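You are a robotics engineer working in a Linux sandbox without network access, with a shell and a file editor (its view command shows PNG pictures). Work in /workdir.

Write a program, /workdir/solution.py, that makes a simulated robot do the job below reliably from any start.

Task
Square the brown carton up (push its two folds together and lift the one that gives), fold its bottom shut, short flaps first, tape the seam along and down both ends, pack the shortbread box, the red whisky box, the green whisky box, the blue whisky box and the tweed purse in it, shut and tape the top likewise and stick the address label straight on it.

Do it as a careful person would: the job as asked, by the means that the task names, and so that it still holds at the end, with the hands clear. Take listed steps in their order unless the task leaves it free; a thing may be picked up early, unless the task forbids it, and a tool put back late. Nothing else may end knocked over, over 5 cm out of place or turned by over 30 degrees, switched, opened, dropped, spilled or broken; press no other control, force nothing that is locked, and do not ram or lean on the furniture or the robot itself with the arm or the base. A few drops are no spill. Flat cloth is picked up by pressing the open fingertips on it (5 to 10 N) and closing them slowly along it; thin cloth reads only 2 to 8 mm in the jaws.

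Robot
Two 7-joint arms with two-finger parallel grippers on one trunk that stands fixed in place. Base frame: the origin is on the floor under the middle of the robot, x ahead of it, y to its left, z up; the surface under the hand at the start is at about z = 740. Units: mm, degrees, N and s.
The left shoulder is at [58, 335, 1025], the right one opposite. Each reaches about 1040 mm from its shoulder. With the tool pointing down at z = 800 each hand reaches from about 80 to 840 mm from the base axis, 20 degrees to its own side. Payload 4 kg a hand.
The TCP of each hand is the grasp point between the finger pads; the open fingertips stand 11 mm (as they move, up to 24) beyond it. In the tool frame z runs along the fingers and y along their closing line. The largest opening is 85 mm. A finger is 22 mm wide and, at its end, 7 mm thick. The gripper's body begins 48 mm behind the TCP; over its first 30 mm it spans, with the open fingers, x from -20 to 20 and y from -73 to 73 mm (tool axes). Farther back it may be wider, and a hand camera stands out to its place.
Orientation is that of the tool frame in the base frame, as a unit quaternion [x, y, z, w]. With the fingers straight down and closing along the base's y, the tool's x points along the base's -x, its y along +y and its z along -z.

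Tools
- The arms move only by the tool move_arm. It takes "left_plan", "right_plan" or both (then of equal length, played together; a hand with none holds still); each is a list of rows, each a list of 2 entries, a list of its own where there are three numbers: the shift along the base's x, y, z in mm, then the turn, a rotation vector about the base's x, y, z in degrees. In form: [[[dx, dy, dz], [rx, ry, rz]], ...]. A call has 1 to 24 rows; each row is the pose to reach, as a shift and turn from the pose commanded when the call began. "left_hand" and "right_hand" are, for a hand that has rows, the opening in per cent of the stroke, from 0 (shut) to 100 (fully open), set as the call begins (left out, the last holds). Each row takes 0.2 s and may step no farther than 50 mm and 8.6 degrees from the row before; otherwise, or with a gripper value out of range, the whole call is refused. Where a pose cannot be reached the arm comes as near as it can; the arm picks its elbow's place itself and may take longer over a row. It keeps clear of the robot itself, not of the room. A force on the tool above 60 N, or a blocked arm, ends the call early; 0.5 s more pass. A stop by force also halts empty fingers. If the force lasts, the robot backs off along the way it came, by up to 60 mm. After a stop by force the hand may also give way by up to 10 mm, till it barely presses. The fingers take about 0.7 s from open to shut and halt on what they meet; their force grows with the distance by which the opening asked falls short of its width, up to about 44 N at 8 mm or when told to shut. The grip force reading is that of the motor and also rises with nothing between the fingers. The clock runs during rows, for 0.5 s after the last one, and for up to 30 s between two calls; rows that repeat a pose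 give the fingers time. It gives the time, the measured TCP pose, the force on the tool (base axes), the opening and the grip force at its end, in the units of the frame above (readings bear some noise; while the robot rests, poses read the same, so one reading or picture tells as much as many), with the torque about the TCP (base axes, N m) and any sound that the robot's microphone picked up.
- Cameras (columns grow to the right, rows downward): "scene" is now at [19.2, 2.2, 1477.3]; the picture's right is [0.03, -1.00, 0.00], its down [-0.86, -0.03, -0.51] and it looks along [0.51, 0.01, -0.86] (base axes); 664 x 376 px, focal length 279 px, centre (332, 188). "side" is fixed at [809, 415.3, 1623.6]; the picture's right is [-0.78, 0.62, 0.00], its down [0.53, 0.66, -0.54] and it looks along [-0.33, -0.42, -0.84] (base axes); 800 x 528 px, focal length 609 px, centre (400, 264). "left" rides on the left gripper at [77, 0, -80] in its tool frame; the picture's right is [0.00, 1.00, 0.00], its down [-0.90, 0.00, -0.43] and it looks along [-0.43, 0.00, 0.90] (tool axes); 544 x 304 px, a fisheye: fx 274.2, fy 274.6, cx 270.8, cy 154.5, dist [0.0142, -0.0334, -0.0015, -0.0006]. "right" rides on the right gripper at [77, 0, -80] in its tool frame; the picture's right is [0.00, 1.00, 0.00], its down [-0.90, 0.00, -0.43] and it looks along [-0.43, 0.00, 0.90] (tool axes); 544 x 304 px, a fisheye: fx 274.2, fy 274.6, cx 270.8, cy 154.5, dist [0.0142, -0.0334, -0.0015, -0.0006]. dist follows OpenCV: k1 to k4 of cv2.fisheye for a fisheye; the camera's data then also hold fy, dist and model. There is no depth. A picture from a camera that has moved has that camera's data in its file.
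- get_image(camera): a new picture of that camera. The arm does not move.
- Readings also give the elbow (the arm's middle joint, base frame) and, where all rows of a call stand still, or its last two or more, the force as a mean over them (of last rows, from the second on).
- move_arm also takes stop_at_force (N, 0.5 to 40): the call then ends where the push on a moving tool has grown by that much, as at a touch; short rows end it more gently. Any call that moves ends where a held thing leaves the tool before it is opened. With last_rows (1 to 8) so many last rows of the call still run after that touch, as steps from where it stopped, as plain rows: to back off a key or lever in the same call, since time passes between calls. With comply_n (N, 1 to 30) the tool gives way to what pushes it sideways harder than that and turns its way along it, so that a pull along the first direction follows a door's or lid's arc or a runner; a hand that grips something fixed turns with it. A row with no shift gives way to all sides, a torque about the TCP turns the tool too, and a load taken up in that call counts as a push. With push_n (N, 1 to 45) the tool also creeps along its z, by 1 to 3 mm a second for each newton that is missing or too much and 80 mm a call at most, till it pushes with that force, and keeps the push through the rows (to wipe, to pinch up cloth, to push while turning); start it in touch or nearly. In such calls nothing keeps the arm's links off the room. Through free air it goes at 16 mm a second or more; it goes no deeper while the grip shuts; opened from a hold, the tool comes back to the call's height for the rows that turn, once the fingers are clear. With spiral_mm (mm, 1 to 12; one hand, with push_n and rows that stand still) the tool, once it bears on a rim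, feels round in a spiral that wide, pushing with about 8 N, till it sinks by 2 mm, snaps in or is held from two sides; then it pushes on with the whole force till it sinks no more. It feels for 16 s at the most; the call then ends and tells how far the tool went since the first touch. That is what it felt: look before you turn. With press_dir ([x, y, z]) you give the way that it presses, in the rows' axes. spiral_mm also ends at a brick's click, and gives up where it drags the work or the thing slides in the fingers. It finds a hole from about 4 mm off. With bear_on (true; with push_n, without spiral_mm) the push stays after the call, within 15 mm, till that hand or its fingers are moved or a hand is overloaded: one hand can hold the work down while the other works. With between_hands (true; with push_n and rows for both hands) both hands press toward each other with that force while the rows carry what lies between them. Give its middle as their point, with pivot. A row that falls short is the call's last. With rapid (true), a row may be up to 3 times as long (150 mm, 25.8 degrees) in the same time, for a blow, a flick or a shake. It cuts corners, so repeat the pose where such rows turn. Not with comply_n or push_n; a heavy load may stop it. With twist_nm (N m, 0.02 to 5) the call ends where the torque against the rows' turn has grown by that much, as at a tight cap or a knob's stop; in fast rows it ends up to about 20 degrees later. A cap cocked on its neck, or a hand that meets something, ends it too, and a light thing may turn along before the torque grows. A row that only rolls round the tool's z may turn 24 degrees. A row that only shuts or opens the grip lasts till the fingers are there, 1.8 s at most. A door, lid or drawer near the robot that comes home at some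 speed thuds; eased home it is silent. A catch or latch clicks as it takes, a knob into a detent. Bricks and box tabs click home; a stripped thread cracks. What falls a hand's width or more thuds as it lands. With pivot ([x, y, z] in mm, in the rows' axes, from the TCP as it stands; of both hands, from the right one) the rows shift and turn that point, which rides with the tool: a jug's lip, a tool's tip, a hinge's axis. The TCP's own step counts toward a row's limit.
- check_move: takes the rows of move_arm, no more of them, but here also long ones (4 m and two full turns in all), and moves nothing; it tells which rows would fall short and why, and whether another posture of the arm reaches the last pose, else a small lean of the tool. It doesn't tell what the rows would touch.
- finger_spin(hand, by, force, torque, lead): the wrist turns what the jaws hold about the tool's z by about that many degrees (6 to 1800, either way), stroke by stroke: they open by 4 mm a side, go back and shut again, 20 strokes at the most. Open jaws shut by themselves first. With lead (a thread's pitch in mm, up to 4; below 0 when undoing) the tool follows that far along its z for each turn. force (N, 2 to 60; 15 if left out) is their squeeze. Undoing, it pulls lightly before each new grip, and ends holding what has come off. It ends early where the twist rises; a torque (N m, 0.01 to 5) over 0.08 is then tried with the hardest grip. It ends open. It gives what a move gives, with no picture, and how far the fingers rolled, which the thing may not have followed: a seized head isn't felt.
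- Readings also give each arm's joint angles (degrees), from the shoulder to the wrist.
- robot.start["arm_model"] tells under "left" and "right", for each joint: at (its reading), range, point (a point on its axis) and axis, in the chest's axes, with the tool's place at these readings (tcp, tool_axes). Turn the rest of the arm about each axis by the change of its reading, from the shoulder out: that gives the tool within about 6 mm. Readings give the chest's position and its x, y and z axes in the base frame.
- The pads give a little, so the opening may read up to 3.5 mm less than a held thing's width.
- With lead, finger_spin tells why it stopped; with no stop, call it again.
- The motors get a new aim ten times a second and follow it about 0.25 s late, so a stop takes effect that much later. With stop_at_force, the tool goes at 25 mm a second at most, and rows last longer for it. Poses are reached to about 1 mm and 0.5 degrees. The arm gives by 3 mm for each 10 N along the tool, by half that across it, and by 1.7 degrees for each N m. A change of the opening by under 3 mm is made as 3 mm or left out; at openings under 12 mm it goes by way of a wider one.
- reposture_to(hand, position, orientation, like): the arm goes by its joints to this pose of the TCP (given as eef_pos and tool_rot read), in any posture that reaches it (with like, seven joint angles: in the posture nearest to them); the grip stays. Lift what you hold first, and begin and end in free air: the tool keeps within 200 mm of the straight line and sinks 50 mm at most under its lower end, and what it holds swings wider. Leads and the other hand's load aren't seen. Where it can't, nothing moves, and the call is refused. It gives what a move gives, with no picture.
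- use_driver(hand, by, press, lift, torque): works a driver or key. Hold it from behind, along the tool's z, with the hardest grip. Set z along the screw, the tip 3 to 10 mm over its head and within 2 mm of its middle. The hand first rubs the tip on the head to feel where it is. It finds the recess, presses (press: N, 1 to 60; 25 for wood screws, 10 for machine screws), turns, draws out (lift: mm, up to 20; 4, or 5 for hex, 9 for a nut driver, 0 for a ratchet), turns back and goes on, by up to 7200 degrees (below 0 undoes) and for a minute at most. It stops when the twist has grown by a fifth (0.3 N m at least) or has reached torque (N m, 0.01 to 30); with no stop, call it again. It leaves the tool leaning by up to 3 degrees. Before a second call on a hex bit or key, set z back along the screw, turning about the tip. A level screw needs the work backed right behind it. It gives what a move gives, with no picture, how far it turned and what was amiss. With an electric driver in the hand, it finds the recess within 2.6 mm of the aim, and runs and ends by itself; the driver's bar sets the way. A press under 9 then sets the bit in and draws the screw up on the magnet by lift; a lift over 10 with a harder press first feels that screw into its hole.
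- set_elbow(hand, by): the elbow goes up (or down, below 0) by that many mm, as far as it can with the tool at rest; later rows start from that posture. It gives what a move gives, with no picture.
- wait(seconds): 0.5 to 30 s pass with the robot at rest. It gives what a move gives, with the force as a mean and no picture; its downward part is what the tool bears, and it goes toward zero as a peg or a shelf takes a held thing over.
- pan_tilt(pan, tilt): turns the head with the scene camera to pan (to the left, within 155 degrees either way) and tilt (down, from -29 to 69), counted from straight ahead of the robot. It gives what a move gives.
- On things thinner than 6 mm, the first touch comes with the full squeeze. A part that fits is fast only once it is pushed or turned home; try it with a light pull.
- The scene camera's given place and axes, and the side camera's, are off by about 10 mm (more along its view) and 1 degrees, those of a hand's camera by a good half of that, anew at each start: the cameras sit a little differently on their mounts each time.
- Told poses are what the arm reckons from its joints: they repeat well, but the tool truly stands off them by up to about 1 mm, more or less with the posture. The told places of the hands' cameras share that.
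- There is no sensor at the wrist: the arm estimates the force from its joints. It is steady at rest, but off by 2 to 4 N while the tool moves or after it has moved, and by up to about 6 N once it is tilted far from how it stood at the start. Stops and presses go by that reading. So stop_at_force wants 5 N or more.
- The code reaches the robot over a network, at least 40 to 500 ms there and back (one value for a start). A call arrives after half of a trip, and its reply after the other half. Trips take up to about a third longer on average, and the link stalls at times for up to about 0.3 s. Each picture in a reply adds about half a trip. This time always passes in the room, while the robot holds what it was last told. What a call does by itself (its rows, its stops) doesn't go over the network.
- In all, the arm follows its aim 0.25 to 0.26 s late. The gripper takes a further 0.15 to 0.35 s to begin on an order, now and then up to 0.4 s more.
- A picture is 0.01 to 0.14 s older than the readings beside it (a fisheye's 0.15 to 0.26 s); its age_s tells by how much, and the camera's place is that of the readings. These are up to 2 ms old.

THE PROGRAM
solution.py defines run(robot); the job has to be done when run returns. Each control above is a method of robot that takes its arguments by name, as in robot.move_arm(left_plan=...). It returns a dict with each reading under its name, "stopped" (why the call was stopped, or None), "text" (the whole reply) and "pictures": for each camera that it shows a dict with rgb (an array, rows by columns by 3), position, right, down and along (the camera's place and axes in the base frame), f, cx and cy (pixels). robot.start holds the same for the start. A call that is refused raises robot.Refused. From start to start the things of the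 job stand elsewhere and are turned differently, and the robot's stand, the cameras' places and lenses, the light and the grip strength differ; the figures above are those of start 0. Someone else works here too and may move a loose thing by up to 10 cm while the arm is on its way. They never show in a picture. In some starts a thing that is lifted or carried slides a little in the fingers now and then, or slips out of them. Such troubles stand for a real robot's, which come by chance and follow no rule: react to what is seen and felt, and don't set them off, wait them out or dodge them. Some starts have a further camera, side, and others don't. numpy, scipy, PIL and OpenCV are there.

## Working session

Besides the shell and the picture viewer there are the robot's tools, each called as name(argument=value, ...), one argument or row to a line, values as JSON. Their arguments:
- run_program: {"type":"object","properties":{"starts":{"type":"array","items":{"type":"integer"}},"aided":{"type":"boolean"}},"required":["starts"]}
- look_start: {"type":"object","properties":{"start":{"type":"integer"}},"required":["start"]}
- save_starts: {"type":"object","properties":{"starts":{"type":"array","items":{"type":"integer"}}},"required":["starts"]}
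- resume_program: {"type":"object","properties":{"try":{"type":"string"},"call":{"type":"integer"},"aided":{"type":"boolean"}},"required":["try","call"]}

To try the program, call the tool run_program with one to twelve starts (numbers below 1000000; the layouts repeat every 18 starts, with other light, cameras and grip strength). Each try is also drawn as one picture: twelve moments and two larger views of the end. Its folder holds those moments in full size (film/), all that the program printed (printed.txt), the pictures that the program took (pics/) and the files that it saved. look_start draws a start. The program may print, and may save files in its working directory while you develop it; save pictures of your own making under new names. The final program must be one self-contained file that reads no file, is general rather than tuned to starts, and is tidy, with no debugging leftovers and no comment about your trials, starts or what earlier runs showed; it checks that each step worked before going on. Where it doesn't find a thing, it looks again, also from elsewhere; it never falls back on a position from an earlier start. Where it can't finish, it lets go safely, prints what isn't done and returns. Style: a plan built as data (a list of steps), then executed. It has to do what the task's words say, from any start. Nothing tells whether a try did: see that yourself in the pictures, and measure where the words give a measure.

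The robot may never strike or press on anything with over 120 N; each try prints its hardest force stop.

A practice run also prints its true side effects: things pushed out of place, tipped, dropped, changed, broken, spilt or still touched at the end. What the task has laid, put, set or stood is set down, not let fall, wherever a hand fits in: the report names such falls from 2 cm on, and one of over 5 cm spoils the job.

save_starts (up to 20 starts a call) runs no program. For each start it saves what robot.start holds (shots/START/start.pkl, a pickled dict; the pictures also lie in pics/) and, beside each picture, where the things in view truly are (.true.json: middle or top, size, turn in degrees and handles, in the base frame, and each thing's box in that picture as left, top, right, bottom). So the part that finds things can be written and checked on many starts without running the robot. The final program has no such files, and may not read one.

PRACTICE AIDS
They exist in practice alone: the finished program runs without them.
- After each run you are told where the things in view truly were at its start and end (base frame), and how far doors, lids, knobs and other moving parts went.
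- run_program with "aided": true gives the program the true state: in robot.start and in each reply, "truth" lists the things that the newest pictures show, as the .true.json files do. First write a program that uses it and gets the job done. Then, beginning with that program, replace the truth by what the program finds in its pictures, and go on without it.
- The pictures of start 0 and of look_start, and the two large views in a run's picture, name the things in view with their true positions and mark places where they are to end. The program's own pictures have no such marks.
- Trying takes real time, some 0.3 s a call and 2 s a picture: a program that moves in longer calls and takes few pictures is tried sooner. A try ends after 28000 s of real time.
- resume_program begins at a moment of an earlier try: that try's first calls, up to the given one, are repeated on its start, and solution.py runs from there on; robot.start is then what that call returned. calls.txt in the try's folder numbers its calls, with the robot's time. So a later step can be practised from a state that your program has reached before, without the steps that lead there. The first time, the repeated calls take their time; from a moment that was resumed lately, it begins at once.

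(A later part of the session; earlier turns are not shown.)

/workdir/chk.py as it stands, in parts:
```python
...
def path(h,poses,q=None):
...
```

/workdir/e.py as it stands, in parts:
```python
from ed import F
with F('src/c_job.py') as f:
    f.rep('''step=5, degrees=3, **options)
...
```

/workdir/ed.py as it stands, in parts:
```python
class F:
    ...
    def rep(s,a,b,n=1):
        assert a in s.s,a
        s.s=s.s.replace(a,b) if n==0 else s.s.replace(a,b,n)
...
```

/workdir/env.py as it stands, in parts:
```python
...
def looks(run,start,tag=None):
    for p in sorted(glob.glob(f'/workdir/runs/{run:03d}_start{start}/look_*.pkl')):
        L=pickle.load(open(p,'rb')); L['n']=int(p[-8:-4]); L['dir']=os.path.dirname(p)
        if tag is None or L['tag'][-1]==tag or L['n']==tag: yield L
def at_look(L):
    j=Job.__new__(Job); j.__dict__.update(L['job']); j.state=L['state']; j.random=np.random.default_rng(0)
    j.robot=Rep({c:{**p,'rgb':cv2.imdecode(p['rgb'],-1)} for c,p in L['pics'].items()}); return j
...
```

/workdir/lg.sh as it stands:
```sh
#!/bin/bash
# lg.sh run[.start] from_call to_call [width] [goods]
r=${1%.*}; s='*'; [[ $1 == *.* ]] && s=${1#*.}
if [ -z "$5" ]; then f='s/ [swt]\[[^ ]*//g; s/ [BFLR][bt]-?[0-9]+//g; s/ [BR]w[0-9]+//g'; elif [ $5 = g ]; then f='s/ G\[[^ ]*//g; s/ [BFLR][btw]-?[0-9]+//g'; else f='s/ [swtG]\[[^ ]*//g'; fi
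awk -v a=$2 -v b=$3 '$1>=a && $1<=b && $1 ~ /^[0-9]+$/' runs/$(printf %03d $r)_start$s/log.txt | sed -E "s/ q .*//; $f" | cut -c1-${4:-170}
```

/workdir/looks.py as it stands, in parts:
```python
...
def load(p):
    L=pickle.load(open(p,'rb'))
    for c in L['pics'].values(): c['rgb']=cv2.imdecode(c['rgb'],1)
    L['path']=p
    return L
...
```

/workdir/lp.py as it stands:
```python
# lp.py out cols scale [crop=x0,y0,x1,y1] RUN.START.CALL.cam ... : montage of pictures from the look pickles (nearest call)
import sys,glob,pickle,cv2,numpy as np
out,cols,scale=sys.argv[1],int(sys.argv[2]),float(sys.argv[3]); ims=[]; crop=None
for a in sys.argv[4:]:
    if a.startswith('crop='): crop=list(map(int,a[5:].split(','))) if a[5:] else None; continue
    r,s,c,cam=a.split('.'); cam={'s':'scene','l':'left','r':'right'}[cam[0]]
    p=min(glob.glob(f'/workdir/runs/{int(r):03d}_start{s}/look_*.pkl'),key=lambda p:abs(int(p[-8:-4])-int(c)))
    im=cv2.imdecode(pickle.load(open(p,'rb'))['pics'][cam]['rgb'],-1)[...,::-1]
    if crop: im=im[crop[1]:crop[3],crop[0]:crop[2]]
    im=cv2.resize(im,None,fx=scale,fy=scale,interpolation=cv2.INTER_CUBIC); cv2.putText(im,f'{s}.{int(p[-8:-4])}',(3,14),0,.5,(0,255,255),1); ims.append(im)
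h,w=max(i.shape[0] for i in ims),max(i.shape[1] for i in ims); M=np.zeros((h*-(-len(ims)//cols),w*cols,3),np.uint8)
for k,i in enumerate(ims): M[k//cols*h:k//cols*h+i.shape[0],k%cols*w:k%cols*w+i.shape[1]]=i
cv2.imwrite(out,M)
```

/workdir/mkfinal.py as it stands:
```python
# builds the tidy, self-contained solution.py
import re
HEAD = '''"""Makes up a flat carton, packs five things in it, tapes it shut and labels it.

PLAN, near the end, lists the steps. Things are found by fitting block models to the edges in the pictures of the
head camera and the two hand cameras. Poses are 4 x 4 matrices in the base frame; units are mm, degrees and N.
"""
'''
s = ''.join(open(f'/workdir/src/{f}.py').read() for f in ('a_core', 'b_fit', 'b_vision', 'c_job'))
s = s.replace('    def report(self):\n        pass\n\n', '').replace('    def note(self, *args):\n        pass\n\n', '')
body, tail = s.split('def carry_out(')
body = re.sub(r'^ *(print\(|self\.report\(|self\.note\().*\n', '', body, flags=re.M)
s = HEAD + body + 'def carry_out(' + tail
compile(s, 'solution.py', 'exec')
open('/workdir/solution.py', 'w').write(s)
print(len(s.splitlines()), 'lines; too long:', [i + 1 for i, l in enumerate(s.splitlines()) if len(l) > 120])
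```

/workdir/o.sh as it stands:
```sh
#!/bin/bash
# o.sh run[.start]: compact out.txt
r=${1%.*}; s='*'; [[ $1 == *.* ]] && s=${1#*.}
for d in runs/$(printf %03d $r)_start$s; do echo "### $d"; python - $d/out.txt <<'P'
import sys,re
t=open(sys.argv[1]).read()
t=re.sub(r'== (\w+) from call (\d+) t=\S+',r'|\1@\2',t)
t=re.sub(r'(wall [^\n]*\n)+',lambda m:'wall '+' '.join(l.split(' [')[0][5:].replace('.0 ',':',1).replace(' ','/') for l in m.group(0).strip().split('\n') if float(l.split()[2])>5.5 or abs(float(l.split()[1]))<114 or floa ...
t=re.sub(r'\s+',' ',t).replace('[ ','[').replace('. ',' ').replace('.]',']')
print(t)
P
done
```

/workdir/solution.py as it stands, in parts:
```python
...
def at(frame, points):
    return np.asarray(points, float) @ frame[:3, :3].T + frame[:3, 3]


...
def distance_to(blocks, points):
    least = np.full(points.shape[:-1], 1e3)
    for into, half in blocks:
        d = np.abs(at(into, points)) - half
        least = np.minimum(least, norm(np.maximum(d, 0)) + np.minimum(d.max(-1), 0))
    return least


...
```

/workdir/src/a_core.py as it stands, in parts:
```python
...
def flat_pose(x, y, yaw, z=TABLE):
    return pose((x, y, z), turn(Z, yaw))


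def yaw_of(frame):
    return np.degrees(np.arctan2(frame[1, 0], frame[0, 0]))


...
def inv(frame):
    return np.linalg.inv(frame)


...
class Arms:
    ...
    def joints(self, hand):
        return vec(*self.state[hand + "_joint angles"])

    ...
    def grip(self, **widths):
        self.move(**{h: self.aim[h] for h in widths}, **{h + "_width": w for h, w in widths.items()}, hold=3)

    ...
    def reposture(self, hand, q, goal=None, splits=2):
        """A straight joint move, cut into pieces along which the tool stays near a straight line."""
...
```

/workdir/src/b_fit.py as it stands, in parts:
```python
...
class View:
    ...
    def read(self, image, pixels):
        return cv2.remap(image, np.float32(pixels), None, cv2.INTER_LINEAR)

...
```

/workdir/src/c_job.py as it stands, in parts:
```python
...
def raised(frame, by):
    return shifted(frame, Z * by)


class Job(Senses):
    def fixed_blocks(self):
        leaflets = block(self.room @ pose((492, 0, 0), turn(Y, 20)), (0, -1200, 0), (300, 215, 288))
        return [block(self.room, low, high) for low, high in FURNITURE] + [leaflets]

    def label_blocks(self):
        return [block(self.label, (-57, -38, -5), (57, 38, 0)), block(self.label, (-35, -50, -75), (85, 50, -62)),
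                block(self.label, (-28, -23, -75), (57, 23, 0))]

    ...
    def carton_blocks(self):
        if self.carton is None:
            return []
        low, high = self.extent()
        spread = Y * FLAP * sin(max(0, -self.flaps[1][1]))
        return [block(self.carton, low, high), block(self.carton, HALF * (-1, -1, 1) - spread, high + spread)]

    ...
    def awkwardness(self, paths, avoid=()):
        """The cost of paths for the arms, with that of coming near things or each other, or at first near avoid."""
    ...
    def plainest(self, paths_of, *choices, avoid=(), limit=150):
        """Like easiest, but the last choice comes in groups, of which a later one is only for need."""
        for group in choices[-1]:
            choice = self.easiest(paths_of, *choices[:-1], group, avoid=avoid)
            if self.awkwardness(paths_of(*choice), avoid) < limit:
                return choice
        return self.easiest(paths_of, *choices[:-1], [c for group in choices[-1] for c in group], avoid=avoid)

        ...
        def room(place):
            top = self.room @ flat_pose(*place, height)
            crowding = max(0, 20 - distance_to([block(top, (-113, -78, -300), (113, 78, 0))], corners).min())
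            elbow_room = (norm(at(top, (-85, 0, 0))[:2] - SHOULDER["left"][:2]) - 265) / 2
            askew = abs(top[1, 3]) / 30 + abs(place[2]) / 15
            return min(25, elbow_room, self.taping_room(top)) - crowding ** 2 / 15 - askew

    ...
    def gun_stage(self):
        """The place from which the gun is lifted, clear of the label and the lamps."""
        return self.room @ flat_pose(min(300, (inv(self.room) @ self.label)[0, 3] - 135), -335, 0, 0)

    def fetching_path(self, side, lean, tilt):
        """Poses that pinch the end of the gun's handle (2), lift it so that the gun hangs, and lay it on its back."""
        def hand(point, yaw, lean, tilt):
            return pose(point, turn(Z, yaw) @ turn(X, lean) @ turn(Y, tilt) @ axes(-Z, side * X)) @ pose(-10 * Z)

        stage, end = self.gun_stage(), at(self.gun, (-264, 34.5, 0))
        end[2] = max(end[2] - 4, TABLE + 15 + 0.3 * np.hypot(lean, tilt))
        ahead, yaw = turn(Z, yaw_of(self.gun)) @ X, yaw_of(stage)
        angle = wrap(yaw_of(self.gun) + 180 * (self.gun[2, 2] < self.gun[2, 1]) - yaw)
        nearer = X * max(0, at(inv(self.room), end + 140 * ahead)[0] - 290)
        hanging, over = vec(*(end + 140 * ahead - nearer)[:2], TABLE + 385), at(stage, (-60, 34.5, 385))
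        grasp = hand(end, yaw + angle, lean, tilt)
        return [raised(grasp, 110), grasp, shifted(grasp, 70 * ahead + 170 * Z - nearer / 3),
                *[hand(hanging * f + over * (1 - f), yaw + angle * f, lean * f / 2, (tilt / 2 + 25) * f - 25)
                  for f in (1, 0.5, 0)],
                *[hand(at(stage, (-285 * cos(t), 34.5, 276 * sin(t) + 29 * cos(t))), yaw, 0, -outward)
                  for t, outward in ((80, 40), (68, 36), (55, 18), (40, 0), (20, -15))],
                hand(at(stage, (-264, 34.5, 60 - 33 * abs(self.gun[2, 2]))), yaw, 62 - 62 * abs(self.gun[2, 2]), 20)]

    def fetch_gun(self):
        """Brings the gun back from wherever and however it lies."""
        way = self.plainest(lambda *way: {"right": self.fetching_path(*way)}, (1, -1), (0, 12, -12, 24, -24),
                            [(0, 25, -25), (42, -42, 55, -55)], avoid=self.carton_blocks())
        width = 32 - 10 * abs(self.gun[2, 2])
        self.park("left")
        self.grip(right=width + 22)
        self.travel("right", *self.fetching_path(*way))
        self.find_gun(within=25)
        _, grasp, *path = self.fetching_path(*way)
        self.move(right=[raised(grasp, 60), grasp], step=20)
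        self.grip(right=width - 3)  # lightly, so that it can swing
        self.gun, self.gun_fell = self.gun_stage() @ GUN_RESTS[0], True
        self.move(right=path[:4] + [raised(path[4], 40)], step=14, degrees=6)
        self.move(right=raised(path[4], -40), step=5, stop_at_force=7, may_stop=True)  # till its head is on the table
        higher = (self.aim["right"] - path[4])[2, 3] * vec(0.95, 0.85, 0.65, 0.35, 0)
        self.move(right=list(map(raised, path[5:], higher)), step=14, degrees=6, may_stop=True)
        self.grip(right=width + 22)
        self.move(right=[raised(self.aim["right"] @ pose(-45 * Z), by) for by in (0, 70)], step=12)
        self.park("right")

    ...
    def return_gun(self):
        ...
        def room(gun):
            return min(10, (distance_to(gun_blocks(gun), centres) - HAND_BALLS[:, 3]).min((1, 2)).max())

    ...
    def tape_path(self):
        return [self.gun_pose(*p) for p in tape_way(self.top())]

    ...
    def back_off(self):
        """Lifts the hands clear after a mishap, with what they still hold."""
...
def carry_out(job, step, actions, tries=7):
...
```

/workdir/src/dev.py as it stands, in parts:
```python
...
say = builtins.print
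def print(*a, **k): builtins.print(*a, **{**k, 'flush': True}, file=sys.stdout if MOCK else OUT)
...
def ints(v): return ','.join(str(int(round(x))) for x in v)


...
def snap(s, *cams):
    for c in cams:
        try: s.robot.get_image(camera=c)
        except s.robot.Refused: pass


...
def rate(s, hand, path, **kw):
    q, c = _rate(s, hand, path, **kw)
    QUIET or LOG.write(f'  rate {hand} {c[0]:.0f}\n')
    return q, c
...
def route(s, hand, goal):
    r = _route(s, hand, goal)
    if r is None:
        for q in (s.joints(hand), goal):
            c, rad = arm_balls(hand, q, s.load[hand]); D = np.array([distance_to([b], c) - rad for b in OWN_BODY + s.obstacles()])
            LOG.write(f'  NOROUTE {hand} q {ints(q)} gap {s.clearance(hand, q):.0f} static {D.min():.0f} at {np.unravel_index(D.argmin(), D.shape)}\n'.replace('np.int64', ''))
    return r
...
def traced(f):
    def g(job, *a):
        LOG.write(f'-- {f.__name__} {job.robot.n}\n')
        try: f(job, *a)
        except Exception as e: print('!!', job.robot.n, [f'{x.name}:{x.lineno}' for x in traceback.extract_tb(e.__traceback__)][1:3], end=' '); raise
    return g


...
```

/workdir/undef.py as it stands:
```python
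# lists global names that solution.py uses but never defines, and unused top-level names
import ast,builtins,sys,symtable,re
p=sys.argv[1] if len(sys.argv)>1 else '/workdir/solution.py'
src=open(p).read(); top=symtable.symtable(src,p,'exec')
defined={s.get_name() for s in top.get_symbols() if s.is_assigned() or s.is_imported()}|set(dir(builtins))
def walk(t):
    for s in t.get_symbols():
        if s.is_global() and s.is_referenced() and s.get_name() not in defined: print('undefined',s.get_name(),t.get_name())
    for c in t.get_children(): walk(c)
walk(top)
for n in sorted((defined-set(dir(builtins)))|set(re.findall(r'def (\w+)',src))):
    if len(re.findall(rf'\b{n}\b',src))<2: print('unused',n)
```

```bash
cd /workdir && cat pre2.py; cat mk.py; grep -n "pre\b\|post\b\|stop" src/dev.py | head
```

```text
job.carton = job.room @ flat_pose(175, 60, 10, 50.5); job.flaps[:] = 90
_fetch = Job.fetch_gun
def fetch(s):
    say('fetch', s.robot.n, ints((inv(s.room) @ s.gun)[:2, 3]), ints(s.gun[2, 1:3]), round(yaw_of(s.gun))); s.snap('side'); _fetch(s); s.snap('side')
Job.fetch_gun = fetch
_lift = Job.gun_lift
for k in (7, 5, 6, 4, 7, 0):
    Job.gun_lift = lambda s, g: _lift(s, g)[:k or 6]
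    if not carry_out(job, 'take', [(traced(Job.take_gun),)], 2): say('FAILED', k); job.snap('side'); break
    if k == 0: break
    if k == 7: job.travel('right', *job.tape_path())
    job.load['right'], job.in_hand, job.gun_fell = [], None, True
    say('drop', k, job.robot.n)
    job.grip(right=40); job.back_off()
# mk.py [run:step[>from]] [stop=name] [k=json...]: builds solution.py for development
import sys,json,glob,re,os
cfg={'gun':1,'goods':1,'loud':0,'flaps':'bt'}
open('/workdir/solution.py','w').write('def run(robot): print("BUILD FAILED")\n')
for a in sys.argv[1:]:
    if '=' in a:
        k,v=a.split('=',1)
        try: cfg[k]=json.loads(v)
        except Exception: cfg[k]=v
    else:
        run,step=a.split(':'); step,_,frm=step.partition('>'); run,_,st=run.partition('.'); d=glob.glob(f'/workdir/runs/{int(run):03d}_start{st or "*"}')[0]
        cfg['state']=f'{d}/st_{step}.pkl'; cfg['from']=frm or step
        cfg['call']=int(re.search(rf'== {step} (?:from )?call (\d+)',''.join(open(p).read() for p in (d+'/printed.txt',d+'/out.txt') if os.path.exists(p))).group(1))
        m=re.search(rf'== {step} (?:from )?call \d+ t=([\d.]+)',''.join(open(p).read() for p in (d+'/printed.txt',d+'/out.txt') if os.path.exists(p)))
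        if m:
            C=[l.split() for l in open(d+'/calls.txt') if l[0].isdigit()]
            cfg['call']=int(min(C,key=lambda c:(abs(float(c[1])-float(m.group(1))),abs(int(c[0])-cfg['call'])))[0])
        print('resume',os.path.basename(d),cfg['call'])
json.dump(cfg,open('/workdir/dev.json','w'))
src=['a_core','b_fit','b_vision','c_job','dev']
open('/workdir/solution.py','w').write(''.join(open(f'/workdir/src/{f}.py').read() for f in src))
compile(open('/workdir/solution.py').read(),'solution.py','exec')
48:    ex = [t.split('; the commanded')[0] for t in l['text'].split('\n') if t and not t.startswith(('time', 'left_', 'right_', 'chest', 'head', 'stops so')) and 'joints allow' not in t]
159:    if CFG.get('pre'): exec(open(CFG['pre']).read(), {**globals(), 'job': job})
163:        if name == CFG.get('stop'): break
166:    if CFG.get('post'): exec(open(CFG['post']).read(), {**globals(), 'job': job})
```

```bash
cd /workdir && cat > pre2.py <<'E'
job.carton = job.room @ flat_pose(175, 60, 10, 50.5); job.flaps[:] = 90
_fetch = Job.fetch_gun
def fetch(s):
    print('fetch', s.robot.n, ints((inv(s.room) @ s.gun)[:2, 3]), ints(s.gun[2, 1:3]), round(yaw_of(s.gun))); _fetch(s)
Job.fetch_gun = fetch
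_lift = Job.gun_lift
for k, f in ((7, 0.5), (7, 0.85), (6, 0), (7, 0.3), (0, 0)):
    Job.gun_lift = lambda s, g: _lift(s, g)[:k or 6]
    if not carry_out(job, 'take', [(traced(Job.take_gun),)], 3): say('FAILED', k); job.snap('side'); break
    if k == 0: job.return_gun(); say('ALL OK'); break
    if k == 7:
        q = job.rate('right', job.tape_path())[0][0]; legs = job.route('right', q)
        if legs and len(legs) == 1: job.reposture('right', job.joints('right') * (1 - f) + q * f)
    job.load['right'], job.in_hand, job.gun_fell = [], None, True
    print('DROP', k, job.robot.n)
    job.grip(right=40); job.back_off()
E
python mk.py stop=square post=/workdir/pre2.py; sed -n 150,170p src/dev.py
```

```text
def run(robot):
    global LOG
    LOG = open('log.txt', 'w', buffering=1)
    cv2.setNumThreads(1)
    job = Job(Counting(robot, CFG.get('call', 0)))
    first = 0
    if CFG.get('state'):
        job.__dict__.update(pickle.load(open(CFG['state'], 'rb')))
        first = (NAMES + ['END']).index(CFG['from'])
    if CFG.get('pre'): exec(open(CFG['pre']).read(), {**globals(), 'job': job})
    for name, (step, *actions) in list(zip(NAMES + ['END'], PLAN + [('',)]))[first:]:
        pickle.dump({k: v for k, v in job.__dict__.items() if k not in SKIP}, open(f'st_{name}.pkl', 'wb'))
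        print(f'\n== {name} from call {job.robot.n} t={job.state["time"]:.1f}'); LOG.write(f'== {name} {job.robot.n}\n')
        if name == CFG.get('stop'): break
        if not carry_out(job, name, [(traced(f), *a) for f, *a in actions]):
            say('FAILED', name); job.snap('side', 'scene'); carry_out(job, 'let go', [(Job.let_go,)], 2); break
    if CFG.get('post'): exec(open(CFG['post']).read(), {**globals(), 'job': job})
```

run_program(
  starts=[57,63,68,24],
  aided=true,
)

```text
start 57: the program ran to its end; ended at 1029 s after 314 calls; force stops 0; side effects: tape gun on the floor; picture: runs/073_start57/film.png
truly, at the start (base frame, mm): brown carton middle [564.0, -60.0, 742.0], turned -97.0 degrees; shortbread box middle [694.0, 136.0, 758.0], turned -95.0 degrees; brown carton inside top [519.0, -54.0, 818.0], turned -97.0 degrees; whisky box middle [513.0, 110.0, 758.0], turned 0.0 degrees; whisky box middle [784.0, -35.0, 758.0], turned 32.0 degrees; whisky box middle [597.0, 207.0, 758.0], turned 163.0 degrees; tweed purse middle [798.0, 201.0, 752.0], turned -124.0 degrees; address label middle [769.0, -447.0, 815.0], turned -97.0 degrees; brown carton back wall middle [546.0, -208.0, 751.0], turned to 178.0 degrees (shut 90.0, open 0.0); brown carton back bottom flap middle [458.0, -198.0, 751.0], turned to 0.0 degrees (shut 90.0, open 0.0); red tape gun middle [552.0, -400.0, 769.0], turned -7.0 degrees; brown carton back top flap middle [634.0, -219.0, 751.0], turned to 0.0 degrees (shut 90.0, open 0.0); yellow connector middle [479.0, 302.0, 748.0], turned 173.0 degrees; white connector middle [527.0, 296.0, 748.0], turned 173.0 degrees; red connector middle [577.0, 290.0, 748.0], turned 173.0 degrees; blue connector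 middle [626.0, 284.0, 748.0], turned 173.0 degrees
truly, at the end (base frame, mm): brown carton middle [560.0, -61.0, 742.0], turned -97.0 degrees; shortbread box middle [694.0, 136.0, 758.0], turned -95.0 degrees; brown carton inside top [516.0, -55.0, 818.0], turned -97.0 degrees; whisky box middle [513.0, 110.0, 758.0], turned 0.0 degrees; whisky box middle [784.0, -35.0, 758.0], turned 32.0 degrees; whisky box middle [597.0, 207.0, 758.0], turned 163.0 degrees; tweed purse middle [798.0, 201.0, 752.0], turned -124.0 degrees; address label middle [769.0, -447.0, 815.0], turned -97.0 degrees; oak stave middle [543.0, -540.0, 815.0], turned -7.0 degrees; oak stave middle [606.0, -548.0, 815.0], turned -7.0 degrees; oak stave middle [538.0, -577.0, 815.0], turned -7.0 degrees; oak stave middle [602.0, -584.0, 815.0], turned -7.0 degrees; oak stave middle [534.0, -613.0, 815.0], turned -7.0 degrees; oak stave middle [597.0, -621.0, 815.0], turned -7.0 degrees; oak stave middle [529.0, -650.0, 815.0], turned -7.0 degrees; oak stave middle [593.0, -658.0, 815.0], turned -7.0 degrees
truly, parts that move: brown carton back wall turns from 90 (shut) to 0 (open) degrees: 178 at the start, 178 to 178 on the way, 178 at the end; brown carton back bottom flap turns from 90 (shut) to 0 (open) degrees: 0 at the start, 0 to 0.3 on the way, 0.3 at the end; brown carton back top flap turns from 90 (shut) to 0 (open) degrees: 0 at the start, 0 to 1.1 on the way, 0.4 at the end; brown carton front bottom flap turns from 90 (shut) to 0 (open) degrees: 0 at the start, 0 to 0.2 on the way, 0.2 at the end; brown carton front top flap turns from 90 (shut) to 0 (open) degrees: 0 at the start, 0 to 1 on the way, 0.7 at the end; brown carton left wall turns from 90 (shut) to 0 (open) degrees: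 2 at the start, 2 to 2 on the way, 2 at the end; brown carton left bottom flap turns from 90 (shut) to 0 (open) degrees: 0 at the start, 0 to 0.3 on the way, 0.2 at the end; brown carton left top flap turns from 90 (shut) to 0 (open) degrees: 0 at the start, -0.9 to 0 on the way, -0.3 at the end
FAILED 7

start 63: the program ran to its end; ended at 834 s after 270 calls; force stops 0; side effects: none; picture: runs/073_start63/film.png
truly, at the start (base frame, mm): brown carton middle [559.0, 115.0, 742.0], turned -94.0 degrees; shortbread box middle [816.0, 100.0, 758.0], turned -112.0 degrees; brown carton inside top [515.0, 118.0, 818.0], turned -94.0 degrees; whisky box middle [459.0, 332.0, 758.0], turned -94.0 degrees; whisky box middle [529.0, 328.0, 758.0], turned -92.0 degrees; whisky box middle [668.0, 284.0, 758.0], turned 28.0 degrees; tweed purse middle [803.0, 240.0, 752.0], turned 94.0 degrees; address label middle [786.0, -260.0, 815.0], turned -94.0 degrees; brown carton left bottom flap middle [477.0, 156.0, 748.0], turned to 0.0 degrees (shut 90.0, open 0.0); brown carton left wall middle [561.0, 150.0, 748.0], turned to 2.0 degrees (shut 90.0, open 0.0); brown carton front bottom flap middle [470.0, 121.0, 742.0], turned to 0.0 degrees (shut 90.0, open 0.0); yellow connector middle [455.0, 472.0, 748.0], turned 176.0 degrees; white connector middle [503.0, 469.0, 748.0], turned 176.0 degrees; red connector middle [553.0, 465.0, 748.0], turned 176.0 degrees; brown carton back bottom flap middle [461.0, -29.0, 751.0], turned to 0.0 degrees (shut 90.0, open 0.0); brown carton back wall middle [550.0, -34.0, 751.0], turned to 178.0 degrees (shut 90.0, open 0.0)
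truly, at the end (base frame, mm): brown carton middle [530.0, 150.0, 742.0], turned -100.0 degrees; shortbread box middle [816.0, 100.0, 758.0], turned -112.0 degrees; brown carton inside top [487.0, 157.0, 818.0], turned -100.0 degrees; whisky box middle [459.0, 332.0, 758.0], turned -94.0 degrees; whisky box middle [529.0, 328.0, 758.0], turned -92.0 degrees; whisky box middle [668.0, 285.0, 758.0], turned 26.0 degrees; tweed purse middle [803.0, 240.0, 752.0], turned 94.0 degrees; address label middle [786.0, -260.0, 815.0], turned -94.0 degrees; red tape gun middle [658.0, -23.0, 789.0], turned -101.0 degrees; brown carton front top flap middle [618.0, 134.0, 742.0], turned to 0.1 degrees (shut 90.0, open 0.0); brown carton left top flap middle [620.0, 170.0, 748.0], turned to 0.3 degrees (shut 90.0, open 0.0); brown carton back top flap middle [592.0, -13.0, 751.0], turned to 0.5 degrees (shut 90.0, open 0.0); brown carton left wall middle [536.0, 184.0, 748.0], turned to 2.0 degrees (shut 90.0, open 0.0); brown carton back wall middle [505.0, 2.0, 751.0], turned to 178.0 degrees (shut 90.0, open 0.0); leaflet middle [969.0, 34.0, 873.0], turned -94.0 degrees; brown carton left bottom flap middle [453.0, 199.0, 748.0], turned to 0.4 degrees (shut 90.0, open 0.0)
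truly, parts that move: brown carton left bottom flap turns from 90 (shut) to 0 (open) degrees: 0 at the start, 0 to 0.4 on the way, 0.4 at the end; brown carton left wall turns from 90 (shut) to 0 (open) degrees: 2 at the start, 2 to 2 on the way, 2 at the end; brown carton front bottom flap turns from 90 (shut) to 0 (open) degrees: 0 at the start, 0 to 0 on the way, 0 at the end; brown carton back bottom flap turns from 90 (shut) to 0 (open) degrees: 0 at the start, 0 to 0.3 on the way, 0.3 at the end; brown carton back wall turns from 90 (shut) to 0 (open) degrees: 178 at the start, 178 to 178 on the way, 178 at the end; brown carton back top flap turns from 90 (shut) to 0 (open) degrees: 0 at the start, 0 to 0.6 on the way, 0.5 at the end; brown carton right bottom flap turns from 90 (shut) to 0 (open) degrees: -0 at the start, -0 to -0 on the way, -0 at the end; brown carton front top flap turns from 90 (shut) to 0 (open) degrees: 0 at the start, 0 to 0.4 on the way, 0.1 at the end
FAILED 0

start 68: the program ran to its end; ended at 862 s after 264 calls; force stops 0; side effects: none; picture: runs/073_start68/film.png
truly, at the start (base frame, mm): brown carton middle [482.0, 162.0, 742.0], turned -51.0 degrees; shortbread box middle [742.0, 459.0, 758.0], turned -78.0 degrees; brown carton inside top [447.0, 134.0, 818.0], turned -51.0 degrees; whisky box middle [373.0, 352.0, 758.0], turned 95.0 degrees; whisky box middle [511.0, 377.0, 758.0], turned -44.0 degrees; whisky box middle [647.0, 376.0, 758.0], turned -37.0 degrees; tweed purse middle [750.0, 201.0, 752.0], turned 32.0 degrees; address label middle [842.0, -158.0, 815.0], turned -102.0 degrees; blue connector middle [489.0, 526.0, 748.0], turned -174.0 degrees; red connector middle [439.0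, 520.0, 748.0], turned -174.0 degrees; brown carton left top flap middle [525.0, 243.0, 748.0], turned to 0.0 degrees (shut 90.0, open 0.0); white connector middle [390.0, 514.0, 748.0], turned -174.0 degrees; yellow connector middle [342.0, 509.0, 748.0], turned -174.0 degrees; brown carton front top flap middle [550.0, 218.0, 742.0], turned to 0.0 degrees (shut 90.0, open 0.0); brown carton back bottom flap middle [508.0, -10.0, 751.0], turned to 0.0 degrees (shut 90.0, open 0.0); brown carton left wall middle [459.0, 189.0, 748.0], turned to 2.0 degrees (shut 90.0, open 0.0)
truly, at the end (base frame, mm): brown carton middle [466.0, 214.0, 742.0], turned -47.0 degrees; shortbread box middle [742.0, 459.0, 758.0], turned -78.0 degrees; brown carton inside top [433.0, 184.0, 818.0], turned -47.0 degrees; whisky box middle [369.0, 356.0, 758.0], turned 91.0 degrees; whisky box middle [511.0, 377.0, 758.0], turned -45.0 degrees; whisky box middle [647.0, 376.0, 758.0], turned -37.0 degrees; tweed purse middle [751.0, 202.0, 752.0], turned 32.0 degrees; address label middle [842.0, -158.0, 815.0], turned -102.0 degrees; red tape gun middle [612.0, -150.0, 769.0], turned 8.0 degrees; oak stave middle [597.0, -302.0, 815.0], turned 6.0 degrees; oak stave middle [660.0, -289.0, 815.0], turned 6.0 degrees; oak stave middle [601.0, -333.0, 815.0], turned 6.0 degrees; oak stave middle [664.0, -326.0, 815.0], turned 6.0 degrees; oak stave middle [605.0, -369.0, 815.0], turned 6.0 degrees; oak stave middle [668.0, -362.0, 815.0], turned 6.0 degrees; small hoop middle [486.0, -350.0, 747.0], turned 97.0 degrees
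truly, parts that move: brown carton left top flap turns from 90 (shut) to 0 (open) degrees: 0 at the start, 0 to 0.3 on the way, 0.3 at the end; brown carton front top flap turns from 90 (shut) to 0 (open) degrees: 0 at the start, 0 to 0.4 on the way, 0.4 at the end; brown carton back bottom flap turns from 90 (shut) to 0 (open) degrees: 0 at the start, 0 to 0.5 on the way, 0.3 at the end; brown carton left wall turns from 90 (shut) to 0 (open) degrees: 2 at the start, 2 to 2 on the way, 2 at the end; brown carton right bottom flap turns from 90 (shut) to 0 (open) degrees: -0 at the start, -0.1 to 0.1 on the way, 0.1 at the end; brown carton front bottom flap turns from 90 (shut) to 0 (open) degrees: 0 at the start, 0 to 0.5 on the way, 0.4 at the end; brown carton left bottom flap turns from 90 (shut) to 0 (open) degrees: 0 at the start, -0.2 to 0 on the way, -0.2 at the end; brown carton back wall turns from 90 (shut) to 0 (open) degrees: 178 at the start, 178 to 178 on the way, 178 at the end
ALL OK

start 24: the program ran to its end; ended at 689 s after 231 calls; force stops 0; side effects: none; picture: runs/073_start24/film.png
truly, at the start (base frame, mm): brown carton middle [448.0, 8.0, 742.0], turned -90.0 degrees; shortbread box middle [636.0, 251.0, 758.0], turned 98.0 degrees; brown carton inside top [404.0, 8.0, 818.0], turned -90.0 degrees; whisky box middle [360.0, 249.0, 758.0], turned 66.0 degrees; whisky box middle [452.0, 199.0, 758.0], turned -78.0 degrees; whisky box middle [534.0, 253.0, 758.0], turned -87.0 degrees; tweed purse middle [789.0, 277.0, 752.0], turned 38.0 degrees; address label middle [749.0, -342.0, 815.0], turned -99.0 degrees; red connector middle [469.0, 361.0, 748.0], turned -180.0 degrees; white connector middle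 [419.0, 361.0, 748.0], turned -180.0 degrees; blue connector middle [519.0, 361.0, 748.0], turned -180.0 degrees; yellow connector middle [371.0, 361.0, 748.0], turned -180.0 degrees; brown carton back wall middle [447.0, -142.0, 751.0], turned to 178.0 degrees (shut 90.0, open 0.0); brown carton back top flap middle [536.0, -143.0, 751.0], turned to 0.0 degrees (shut 90.0, open 0.0); brown carton left wall middle [448.0, 43.0, 748.0], turned to 2.0 degrees (shut 90.0, open 0.0); brown carton back bottom flap middle [359.0, -142.0, 751.0], turned to 0.0 degrees (shut 90.0, open 0.0)
truly, at the end (base frame, mm): brown carton middle [410.0, 36.0, 742.0], turned -134.0 degrees; shortbread box middle [636.0, 251.0, 758.0], turned 98.0 degrees; brown carton inside top [378.0, 67.0, 818.0], turned -134.0 degrees; whisky box middle [360.0, 249.0, 758.0], turned 66.0 degrees; whisky box middle [452.0, 212.0, 758.0], turned -80.0 degrees; whisky box middle [534.0, 253.0, 758.0], turned -87.0 degrees; tweed purse middle [789.0, 277.0, 752.0], turned 38.0 degrees; address label middle [749.0, -342.0, 815.0], turned -99.0 degrees; label stand middle [775.0, -346.0, 777.0], turned -99.0 degrees; oak stave middle [598.0, -474.0, 815.0], turned 0.0 degrees; red tape gun middle [572.0, -299.0, 768.0], turned 166.0 degrees; oak stave middle [598.0, -505.0, 815.0], turned 0.0 degrees; oak stave middle [535.0, -474.0, 815.0], turned 0.0 degrees; oak stave middle [599.0, -542.0, 815.0], turned 0.0 degrees; oak stave middle [534.0, -505.0, 815.0], turned 0.0 degrees; oak stave middle [535.0, -542.0, 815.0], turned 0.0 degrees
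truly, parts that move: brown carton back wall turns from 90 (shut) to 0 (open) degrees: 178 at the start, 178 to 178 on the way, 178 at the end; brown carton back top flap turns from 90 (shut) to 0 (open) degrees: 0 at the start, 0 to 1.6 on the way, 0.2 at the end; brown carton left wall turns from 90 (shut) to 0 (open) degrees: 2 at the start, 2 to 2 on the way, 2 at the end; brown carton back bottom flap turns from 90 (shut) to 0 (open) degrees: 0 at the start, -0.2 to 0.4 on the way, -0.2 at the end; brown carton front top flap turns from 90 (shut) to 0 (open) degrees: 0 at the start, 0 to 1 on the way, 0.6 at the end; brown carton left top flap turns from 90 (shut) to 0 (open) degrees: 0 at the start, -0.6 to 0.1 on the way, -0.3 at the end; brown carton front bottom flap turns from 90 (shut) to 0 (open) degrees: 0 at the start, 0 to 0.1 on the way, 0.1 at the end; brown carton left bottom flap turns from 90 (shut) to 0 (open) degrees: 0 at the start, 0 to 0 on the way, 0 at the end
FAILED 0
```

```bash
cd /workdir; for s in 57 63 68 24; do echo "== $s"; ./o.sh 73.$s | sed -E 's/tape gun //g; s/; the commanded pose is now the measured one//g; s/ err [-0-9,]+//g' | tail -1 | cut -c1-1900; done
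```

```text
== 57
 |survey@0 |square@36 DROP 7 51 [64 73% by -168,165,60] fetch 64 166,-197 -1,0 -154 [71 76% by 0,2,0] [85 92% by 12,-8,4] DROP 7 95 [101 59% by -129,214,0] fetch 101 223,-49 0,1 -178 [108 56% by -4,7,-2] DROP 6 131 [138 34% by 21,-122,50] !! 138 ['take_gun:1477', 'find_gun:861'] take: stopped (right hand): the held thing left the tool [182 54% by 111,570,0] [224 61% by -121,-60,-85] !! 224 ['take_gun:1477', 'find_gun:863'] take: the is not to be seen [268 58% by 111,574,0] [311 52% by -142,-135,-90] !! 311 ['take_gun:1477', 'find_gun:863'] take: the is not to be seen 
== 63
 |survey@0 |square@36 DROP 7 50 [56 74% by -149,-29,0] fetch 56 215,-383 0,-1 -148 [61 73% by -3,-2,-4] DROP 7 88 [95 24% by 79,-114,46] !! 95 ['take_gun:1477', 'find_gun:861'] take: stopped (right hand): the held thing left the tool [139 42% by -53,-4,-60] [142 74% by -75,-32,66] fetch 142 223,-373 -1,0 -159 [149 69% by 0,0,1] [163 84% by -9,-17,2] DROP 6 174 [181 24% by -63,17,0] !! 181 ['take_gun:1477', 'find_gun:861'] take: stopped (right hand): the held thing left the tool [186 86% by -111,48,50] fetch 186 180,-311 0,1 -131 DROP 7 216 [223 29% by -41,-1,0] !! 223 ['take_gun:1477', 'find_gun:861'] take: stopped (right hand): the held thing left the tool [228 72% by -160,129,24] fetch 228 136,-216 0,1 -159 [249 57% by -6,148,89] fetch 249 284,-187 -1,0 -102 [255 57% by -3,5,0] !! 256 ['take_gun:1481', 'fetch:4'] take: stopped in row 6 (right hand): the arm was blocked (hand on something outside) [261 62% by 2,-10,0] fetch 261 283,-193 -1,0 -103 [266 58% by 1,0,1] !! 267 ['take_gun:1481', 'fetch:4'] take: stopped in row 6 (right hand): the arm was blocked (hand on something outside) 
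== 68
 |survey@0 |square@41 DROP 7 59 [65 74% by -332,35,62] fetch 65 70,-243 -1,0 -133 [71 63% by 2,4,1] [86 83% by 62,68,0] fetch 86 368,-276 0,-1 -50 [91 82% by 0,2,1] [108 78% by 83,-15,12] DROP 7 126 [140 74% by -236,224,-61] fetch 140 170,-99 -1,0 -162 [146 71% by 4,-18,5] [161 82% by 7,-23,-8] DROP 6 171 [177 81% by 39,-26,0] fetch 177 339,-391 0,-1 -121 [183 78% by 13,-3,2] DROP 7 213 [219 83% by -76,145,65] fetch 219 247,-185 -1,0 -131 [225 82% by -2,-1,-1] [241 82% by 0,-22,-4] 
== 24
 |survey@0 |square@38 DROP 7 54 [60 89% by -271,48,38] fetch 60 82,-253 0,1 -126 [66 79% by 3,-7,3] [81 77% by -4,92,-82] fetch 81 296,-243 -1,0 -87 [87 66% by 6,0,4] [102 79% by -3,-15,2] DROP 7 115 [121 76% by -187,264,-82] fetch 121 116,-76 -1,0 150 [127 72% by -10,2,1] [141 78% by 13,-11,4] DROP 6 152 [158 79% by -106,-28,0] fetch 158 206,-373 0,-1 -150 [163 77% by 1,-5,-3] [178 79% by 30,-55,-11] DROP 7 192 [198 76% by -218,123,0] fetch 198 111,-269 0,-1 171 [204 81% by 0,-5,-2] !! 205 ['take_gun:1481', 'fetch:4'] take: the right hand fell short [210 72% by 1,-3,0] fetch 210 112,-277 0,-1 169 [215 79% by 0,0,-1] !! 216 ['take_gun:1481', 'fetch:4'] take: the right hand fell short [221 73% by 1,-5,1] fetch 221 113,-283 0,-1 168 [226 75% by -1,0,0] !! 227 ['take_gun:1481', 'fetch:4'] take: the right hand fell short 
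```

```bash
cd /workdir && grep -E "^(199|20[0-9]) " runs/073_start24/log.txt | cut -c1-330; echo; grep -E "^(25[0-8]) " runs/073_start63/log.txt | cut -c1-330; cat > t3.py <<'E'
exec(open('env.py').read()); import sys,time,re
for s,n in ((24,204),(63,255)):
    j=at_look(list(looks(73,s,n))[0])
    P=lambda *way: {"right": j.fetching_path(*way)}
    way=j.plainest(P,(1, -1), (0, 12, -12, 24, -24), [(0, 25, -25), (42, -42, 55, -55)], avoid=j.carton_blocks()); p=j.fetching_path(*way)
    say('\n>',s, ints(j.room[:2,3]), ints((inv(j.room)@j.gun)[:3,3]), round(yaw_of(j.gun)), way, round(j.awkwardness(P(*way), j.carton_blocks())), [round(j.rate('right',x)[1][0]) for x in (p,p[:2],p[:4],p[3:6],p[5:])], ints(p[0][:3,3]), ints(p[1][:3,3]), ints(100*p[1][:3,2]), ints(100*p[1][:3,0]), ints(j.joints('right')))
E
python t3.py | grep "^>"
```

```text
199 l330,400,1080 F0,-1,-1 w85 r595,-204,1038 F4,4,-1 w44 C[410,36,742]y-134t0 Ft1 G[571,-279,767]y168t176 s[636,251,758]y98t0 t[789,277,752]y38t0 w[360,249,758]y66t0 w[452,212,758]y-80t0 w[534,253,758]y-87t0  q -87,34,-113,103,-149,-92,-29 -24,56,-6,93,97,-98,-23
200 l330,400,1080 F0,-1,-1 w85 r725,-110,925 F-1,5,4 w44 C[410,36,742]y-134t0 Ft1 G[571,-281,767]y168t176 Lt-0 s[636,251,758]y98t0 t[789,277,752]y38t0 w[360,249,758]y66t0 w[452,212,758]y-80t0 w[534,253,758]y-87t0  q -87,34,-113,103,-149,-92,-29 -10,47,-17,96,81,-34,-44
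201 l330,400,1080 F0,-1,-1 w85 r685,-308,884 F1,0,2 w44 C[410,36,742]y-134t0 G[571,-283,767]y168t176 s[636,251,758]y98t0 t[789,277,752]y38t0 w[360,249,758]y66t0 w[452,212,758]y-80t0 w[534,253,758]y-87t0  q -87,34,-113,103,-149,-92,-29 -3,42,-24,88,54,46,-56
205 l329,400,1080 F-1,0,0 w85 r689,-319,795 F-4,1,29 w87 C[410,36,742]y-134t0 G[571,-284,767]y168t176 s[636,251,758]y98t0 t[789,277,752]y38t0 w[360,249,758]y66t0 w[452,212,758]y-80t0 w[534,253,758]y-87t0  q -87,34,-113,103,-149,-92,-29 1,49,-16,92,64,34,-71
206 l329,400,1080 F0,0,0 w85 r690,-318,792 F-2,2,27 w87 C[410,36,742]y-134t0 G[572,-284,767]y168t176 s[636,251,758]y98t0 t[789,277,752]y38t0 w[360,249,758]y66t0 w[452,212,758]y-80t0 w[534,253,758]y-87t0  q -87,34,-113,103,-149,-92,-29 0,50,-16,91,64,34,-70
207 l330,400,1080 F0,0,0 w85 r684,-321,974 F1,2,-1 w44 C[410,36,742]y-134t0 G[571,-287,767]y168t175 s[636,251,758]y98t0 t[789,277,752]y38t0 w[360,249,758]y66t0 w[452,212,758]y-80t0 w[534,253,758]y-87t0  q -87,34,-113,103,-149,-92,-29 -7,36,-29,81,47,56,-47

250 l330,400,1080 F1,-2,-2 w85 r330,-400,1080 F1,-2,0 w54 C[530,152,746]y-99t2 s[816,100,758]y-112t0 t[803,240,752]y94t0 w[459,332,758]y-94t0 w[529,328,758]y-92t0 w[668,285,758]y26t0  q -87,34,-113,103,-149,-92,-30 -85,36,-114,103,32,93,148
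251 l330,400,1080 F0,-1,-1 w85 r808,-257,954 F0,-2,-1 w54 C[530,152,746]y-99t2 G[665,-14,793]y-98t102 s[816,100,758]y-112t0 t[803,240,752]y94t0 w[459,332,758]y-94t0 w[529,328,758]y-92t0 w[668,285,758]y26t0  q -87,34,-113,103,-149,-92,-30 -12,43,-23,88,36,3,62
252 l330,400,1080 F0,-1,-1 w85 r687,97,888 F0,-1,0 w54 Bt1 Bw178 C[530,152,746]y-99t2 Ft0 G[665,-14,793]y-98t102 Lt0 Lw2 Rw2 s[816,100,758]y-112t0 t[803,240,752]y94t0 w[459,332,758]y-94t0 w[529,328,758]y-92t0 w[668,285,758]y26t0  q -87,34,-113,103,-149,-92,-30 43,57,39,88,64,-58,-32
256 l330,400,1080 F0,-1,-1 w85 r692,109,817 F0,-2,-1 w54 Bt0 Bw178 C[530,150,746]y-100t2 Fb0 Ft0 G[664,-20,793]y-98t101 Lb0 Lt0 Lw2 s[816,100,758]y-112t0 t[803,240,752]y94t0 w[459,332,758]y-94t0 w[529,328,758]y-92t0 w[668,285,758]y26t0 ['stopped in row 6 (right hand): the arm was blocked (hand on something outside)'] q -87,34,-1
257 l330,400,1080 F0,-1,-1 w85 r692,109,818 F0,-1,-3 w54 Bt0 Bw178 C[530,150,746]y-100t2 Fb0 Ft0 G[664,-20,793]y-98t101 Lb0 Lt0 Lw2 s[816,100,758]y-112t0 t[803,240,752]y94t0 w[459,332,758]y-94t0 w[529,328,758]y-92t0 w[668,285,758]y26t0  q -87,34,-113,103,-149,-92,-30 44,63,37,85,61,-53,-29
258 l330,400,1080 F0,-1,-1 w85 r691,110,1000 F1,-1,-3 w54 Bt0 Bw178 C[530,150,746]y-100t2 Ft0 G[664,-20,793]y-98t101 Lb0 Lt0 Lw2 s[816,100,758]y-112t0 t[803,240,752]y94t0 w[459,332,758]y-94t0 w[529,328,758]y-92t0 w[668,285,758]y26t0  q -87,34,-113,103,-149,-92,-30 47,47,44,80,84,-54,-54
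> 24 311,-32 111,-269,29 171 (1, -12, -25) 6 [6, 0, 0, 1, 6] 685,-308,884 685,-308,774 39,-26,-89 91,-6,41 -3,42,-24,88,54,46,-56
> 63 370,81 284,-187,146 -102 (-1, 24, 55) 1121 [255, 171, 183, 24, 117] 687,97,888 687,97,778 40,75,-52 -20,63,75 43,57,39,88,64,-58,-32
```

```bash
cd /workdir && python lp.py v/a.png 2 1.3 73.24.204.r 73.24.226.r 73.63.255.r crop=200,20,500,260 73.63.255.s; ./lg.sh 73.24 215 228 200 | cut -c1-150 | sed -E 's/l3[23][019],[0-9]+,1080 F[-0-9,]+ w85 //'
```

```text
216 r688,-326,795 F-7,1,30 w87 C[410,36,742]y-134t0 G[572,-290,767]y167t176 
217 r689,-325,792 F-4,2,26 w87 C[410,36,742]y-134t0 G[572,-290,767]y167t176 
218 r684,-330,974 F0,0,-1 w44 C[410,36,742]y-134t0 G[572,-291,767]y167t176 
222 r685,-329,974 F0,0,0 w44 C[410,36,742]y-134t0 G[572,-294,767]y167t176 
223 r686,-331,884 F0,0,2 w44 C[410,36,742]y-134t0 G[573,-293,767]y167t176 
227 r689,-331,795 F-6,1,30 w87 C[410,36,742]y-134t0 G[573,-295,767]y166t176 
228 r690,-330,792 F-3,1,28 w87 C[410,36,742]y-134t0 G[573,-295,767]y166t176 
```

View /workdir/v/a.png

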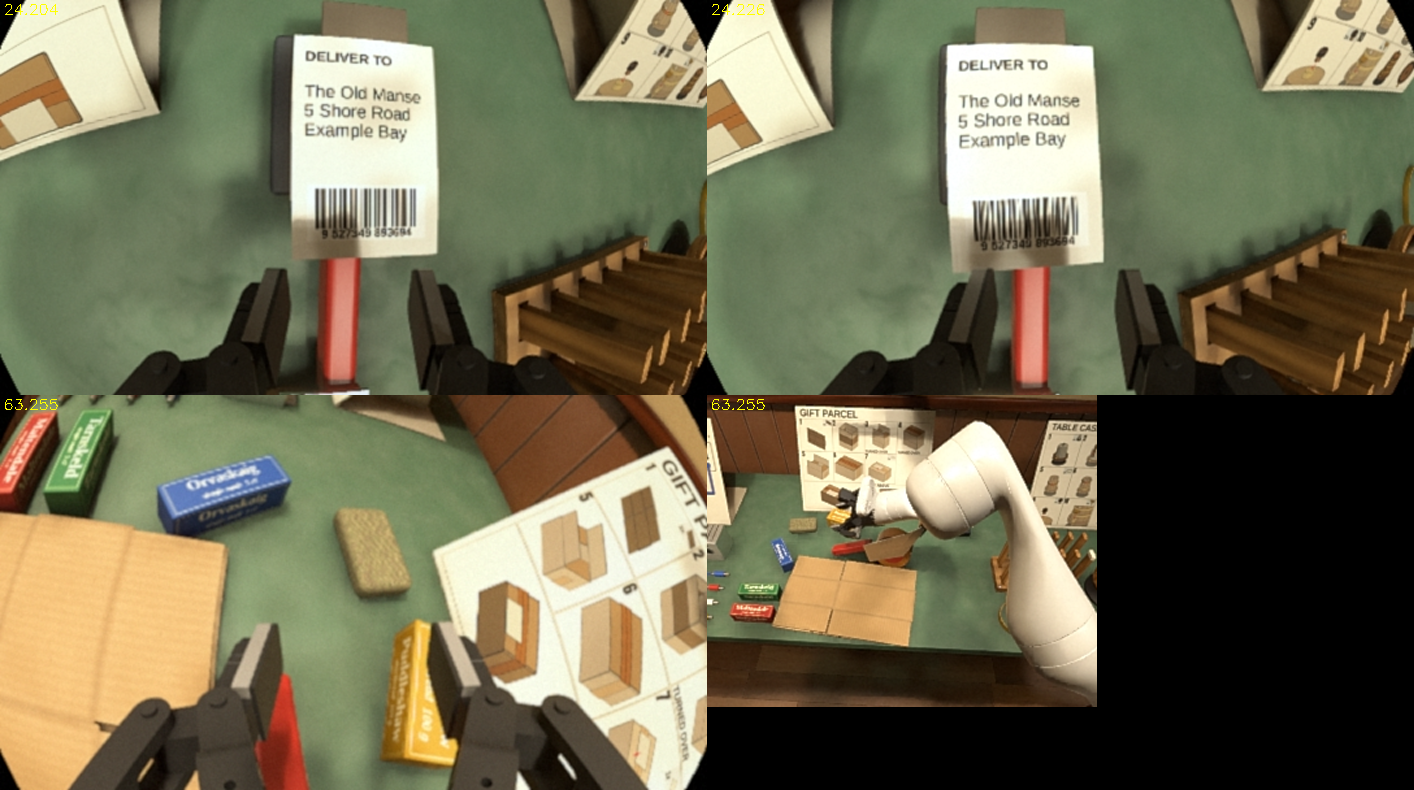

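```bash
cd /workdir && python - <<'E'
from ed import F
with F('src/c_job.py') as f:
    f.rep('''        stage, end = self.gun_stage(), at(self.gun, (-264, 34.5, 0))
''','''        stage, blocks = self.gun_stage(), self.label_blocks() + self.carton_blocks() + self.fixed_blocks()
        end = max(at(self.gun, [(-u, 34.5, 0) for u in (264, 240, 216)]),
                  key=lambda spot: min(38, distance_to(blocks, spot + 45 * Z)))
''')
    f.rep("raised(path[4], -40), step=5","raised(path[4], -75), step=5")
    f.rep("[(0, 25, -25), (42, -42, 55, -55)]","[(0, 25, -25), (42, -42)]")
E
sed -i 's/(42, -42, 55, -55)/(42,-42)/' t3.py; python mk.py >/dev/null; python t3.py | grep "^>"; python mkfinal.py; python undef.py | grep -v LOG; wc -l solution.py; python mock.py 0 5 2>&1 | tail -4
```

```text
> 24 311,-32 111,-269,29 171 (1, 0, -25) 6 [6, 0, 0, 0, 6] 637,-302,884 637,-302,774 42,-7,-91 89,-15,42 -3,42,-24,88,54,46,-56
> 63 370,81 284,-187,146 -102 (1, 12, 42) 1406 [146, 5, 7, 50, 99] 688,98,885 688,98,775 29,62,-73 -2,-76,-65 43,57,39,88,64,-58,-32
1889 lines; too long: []
undefined self top
unused run
1889 solution.py
  File "/workdir/mock.py", line 73, in <module>
    m=Mock(k); job=Job(Counting(m,0)); m.job=job; out=''; t0=time.process_time()
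                       ^^^^^^^^
NameError: name 'Counting' is not defined. Did you mean: 'touching'?
```

```bash
cd /workdir && python mk.py >/dev/null; python mock.py 0 5 2>&1 | tail -4 | cut -c1-300; python mkfinal.py; cp solution.py final_074.py
```

```text
0/0 t=1205 gun 2851 2893  tape1{roomr=5@556b9/8} label{roomr=2@701b9/22}
5/0 t=1189 gun 2665 2803  bottomup{Jr=2@241j4 roomr=-9@241b7/8} tape1{Jr=5@566j4 roomr=5@556b9/8} upright{Jr=-2@241j4 roomr=11@241b7/8} spread{Jr=0@311j4} label{roomr=11@738b8/3} check3{roomr=10@-6b8/3}
1889 lines; too long: []
```

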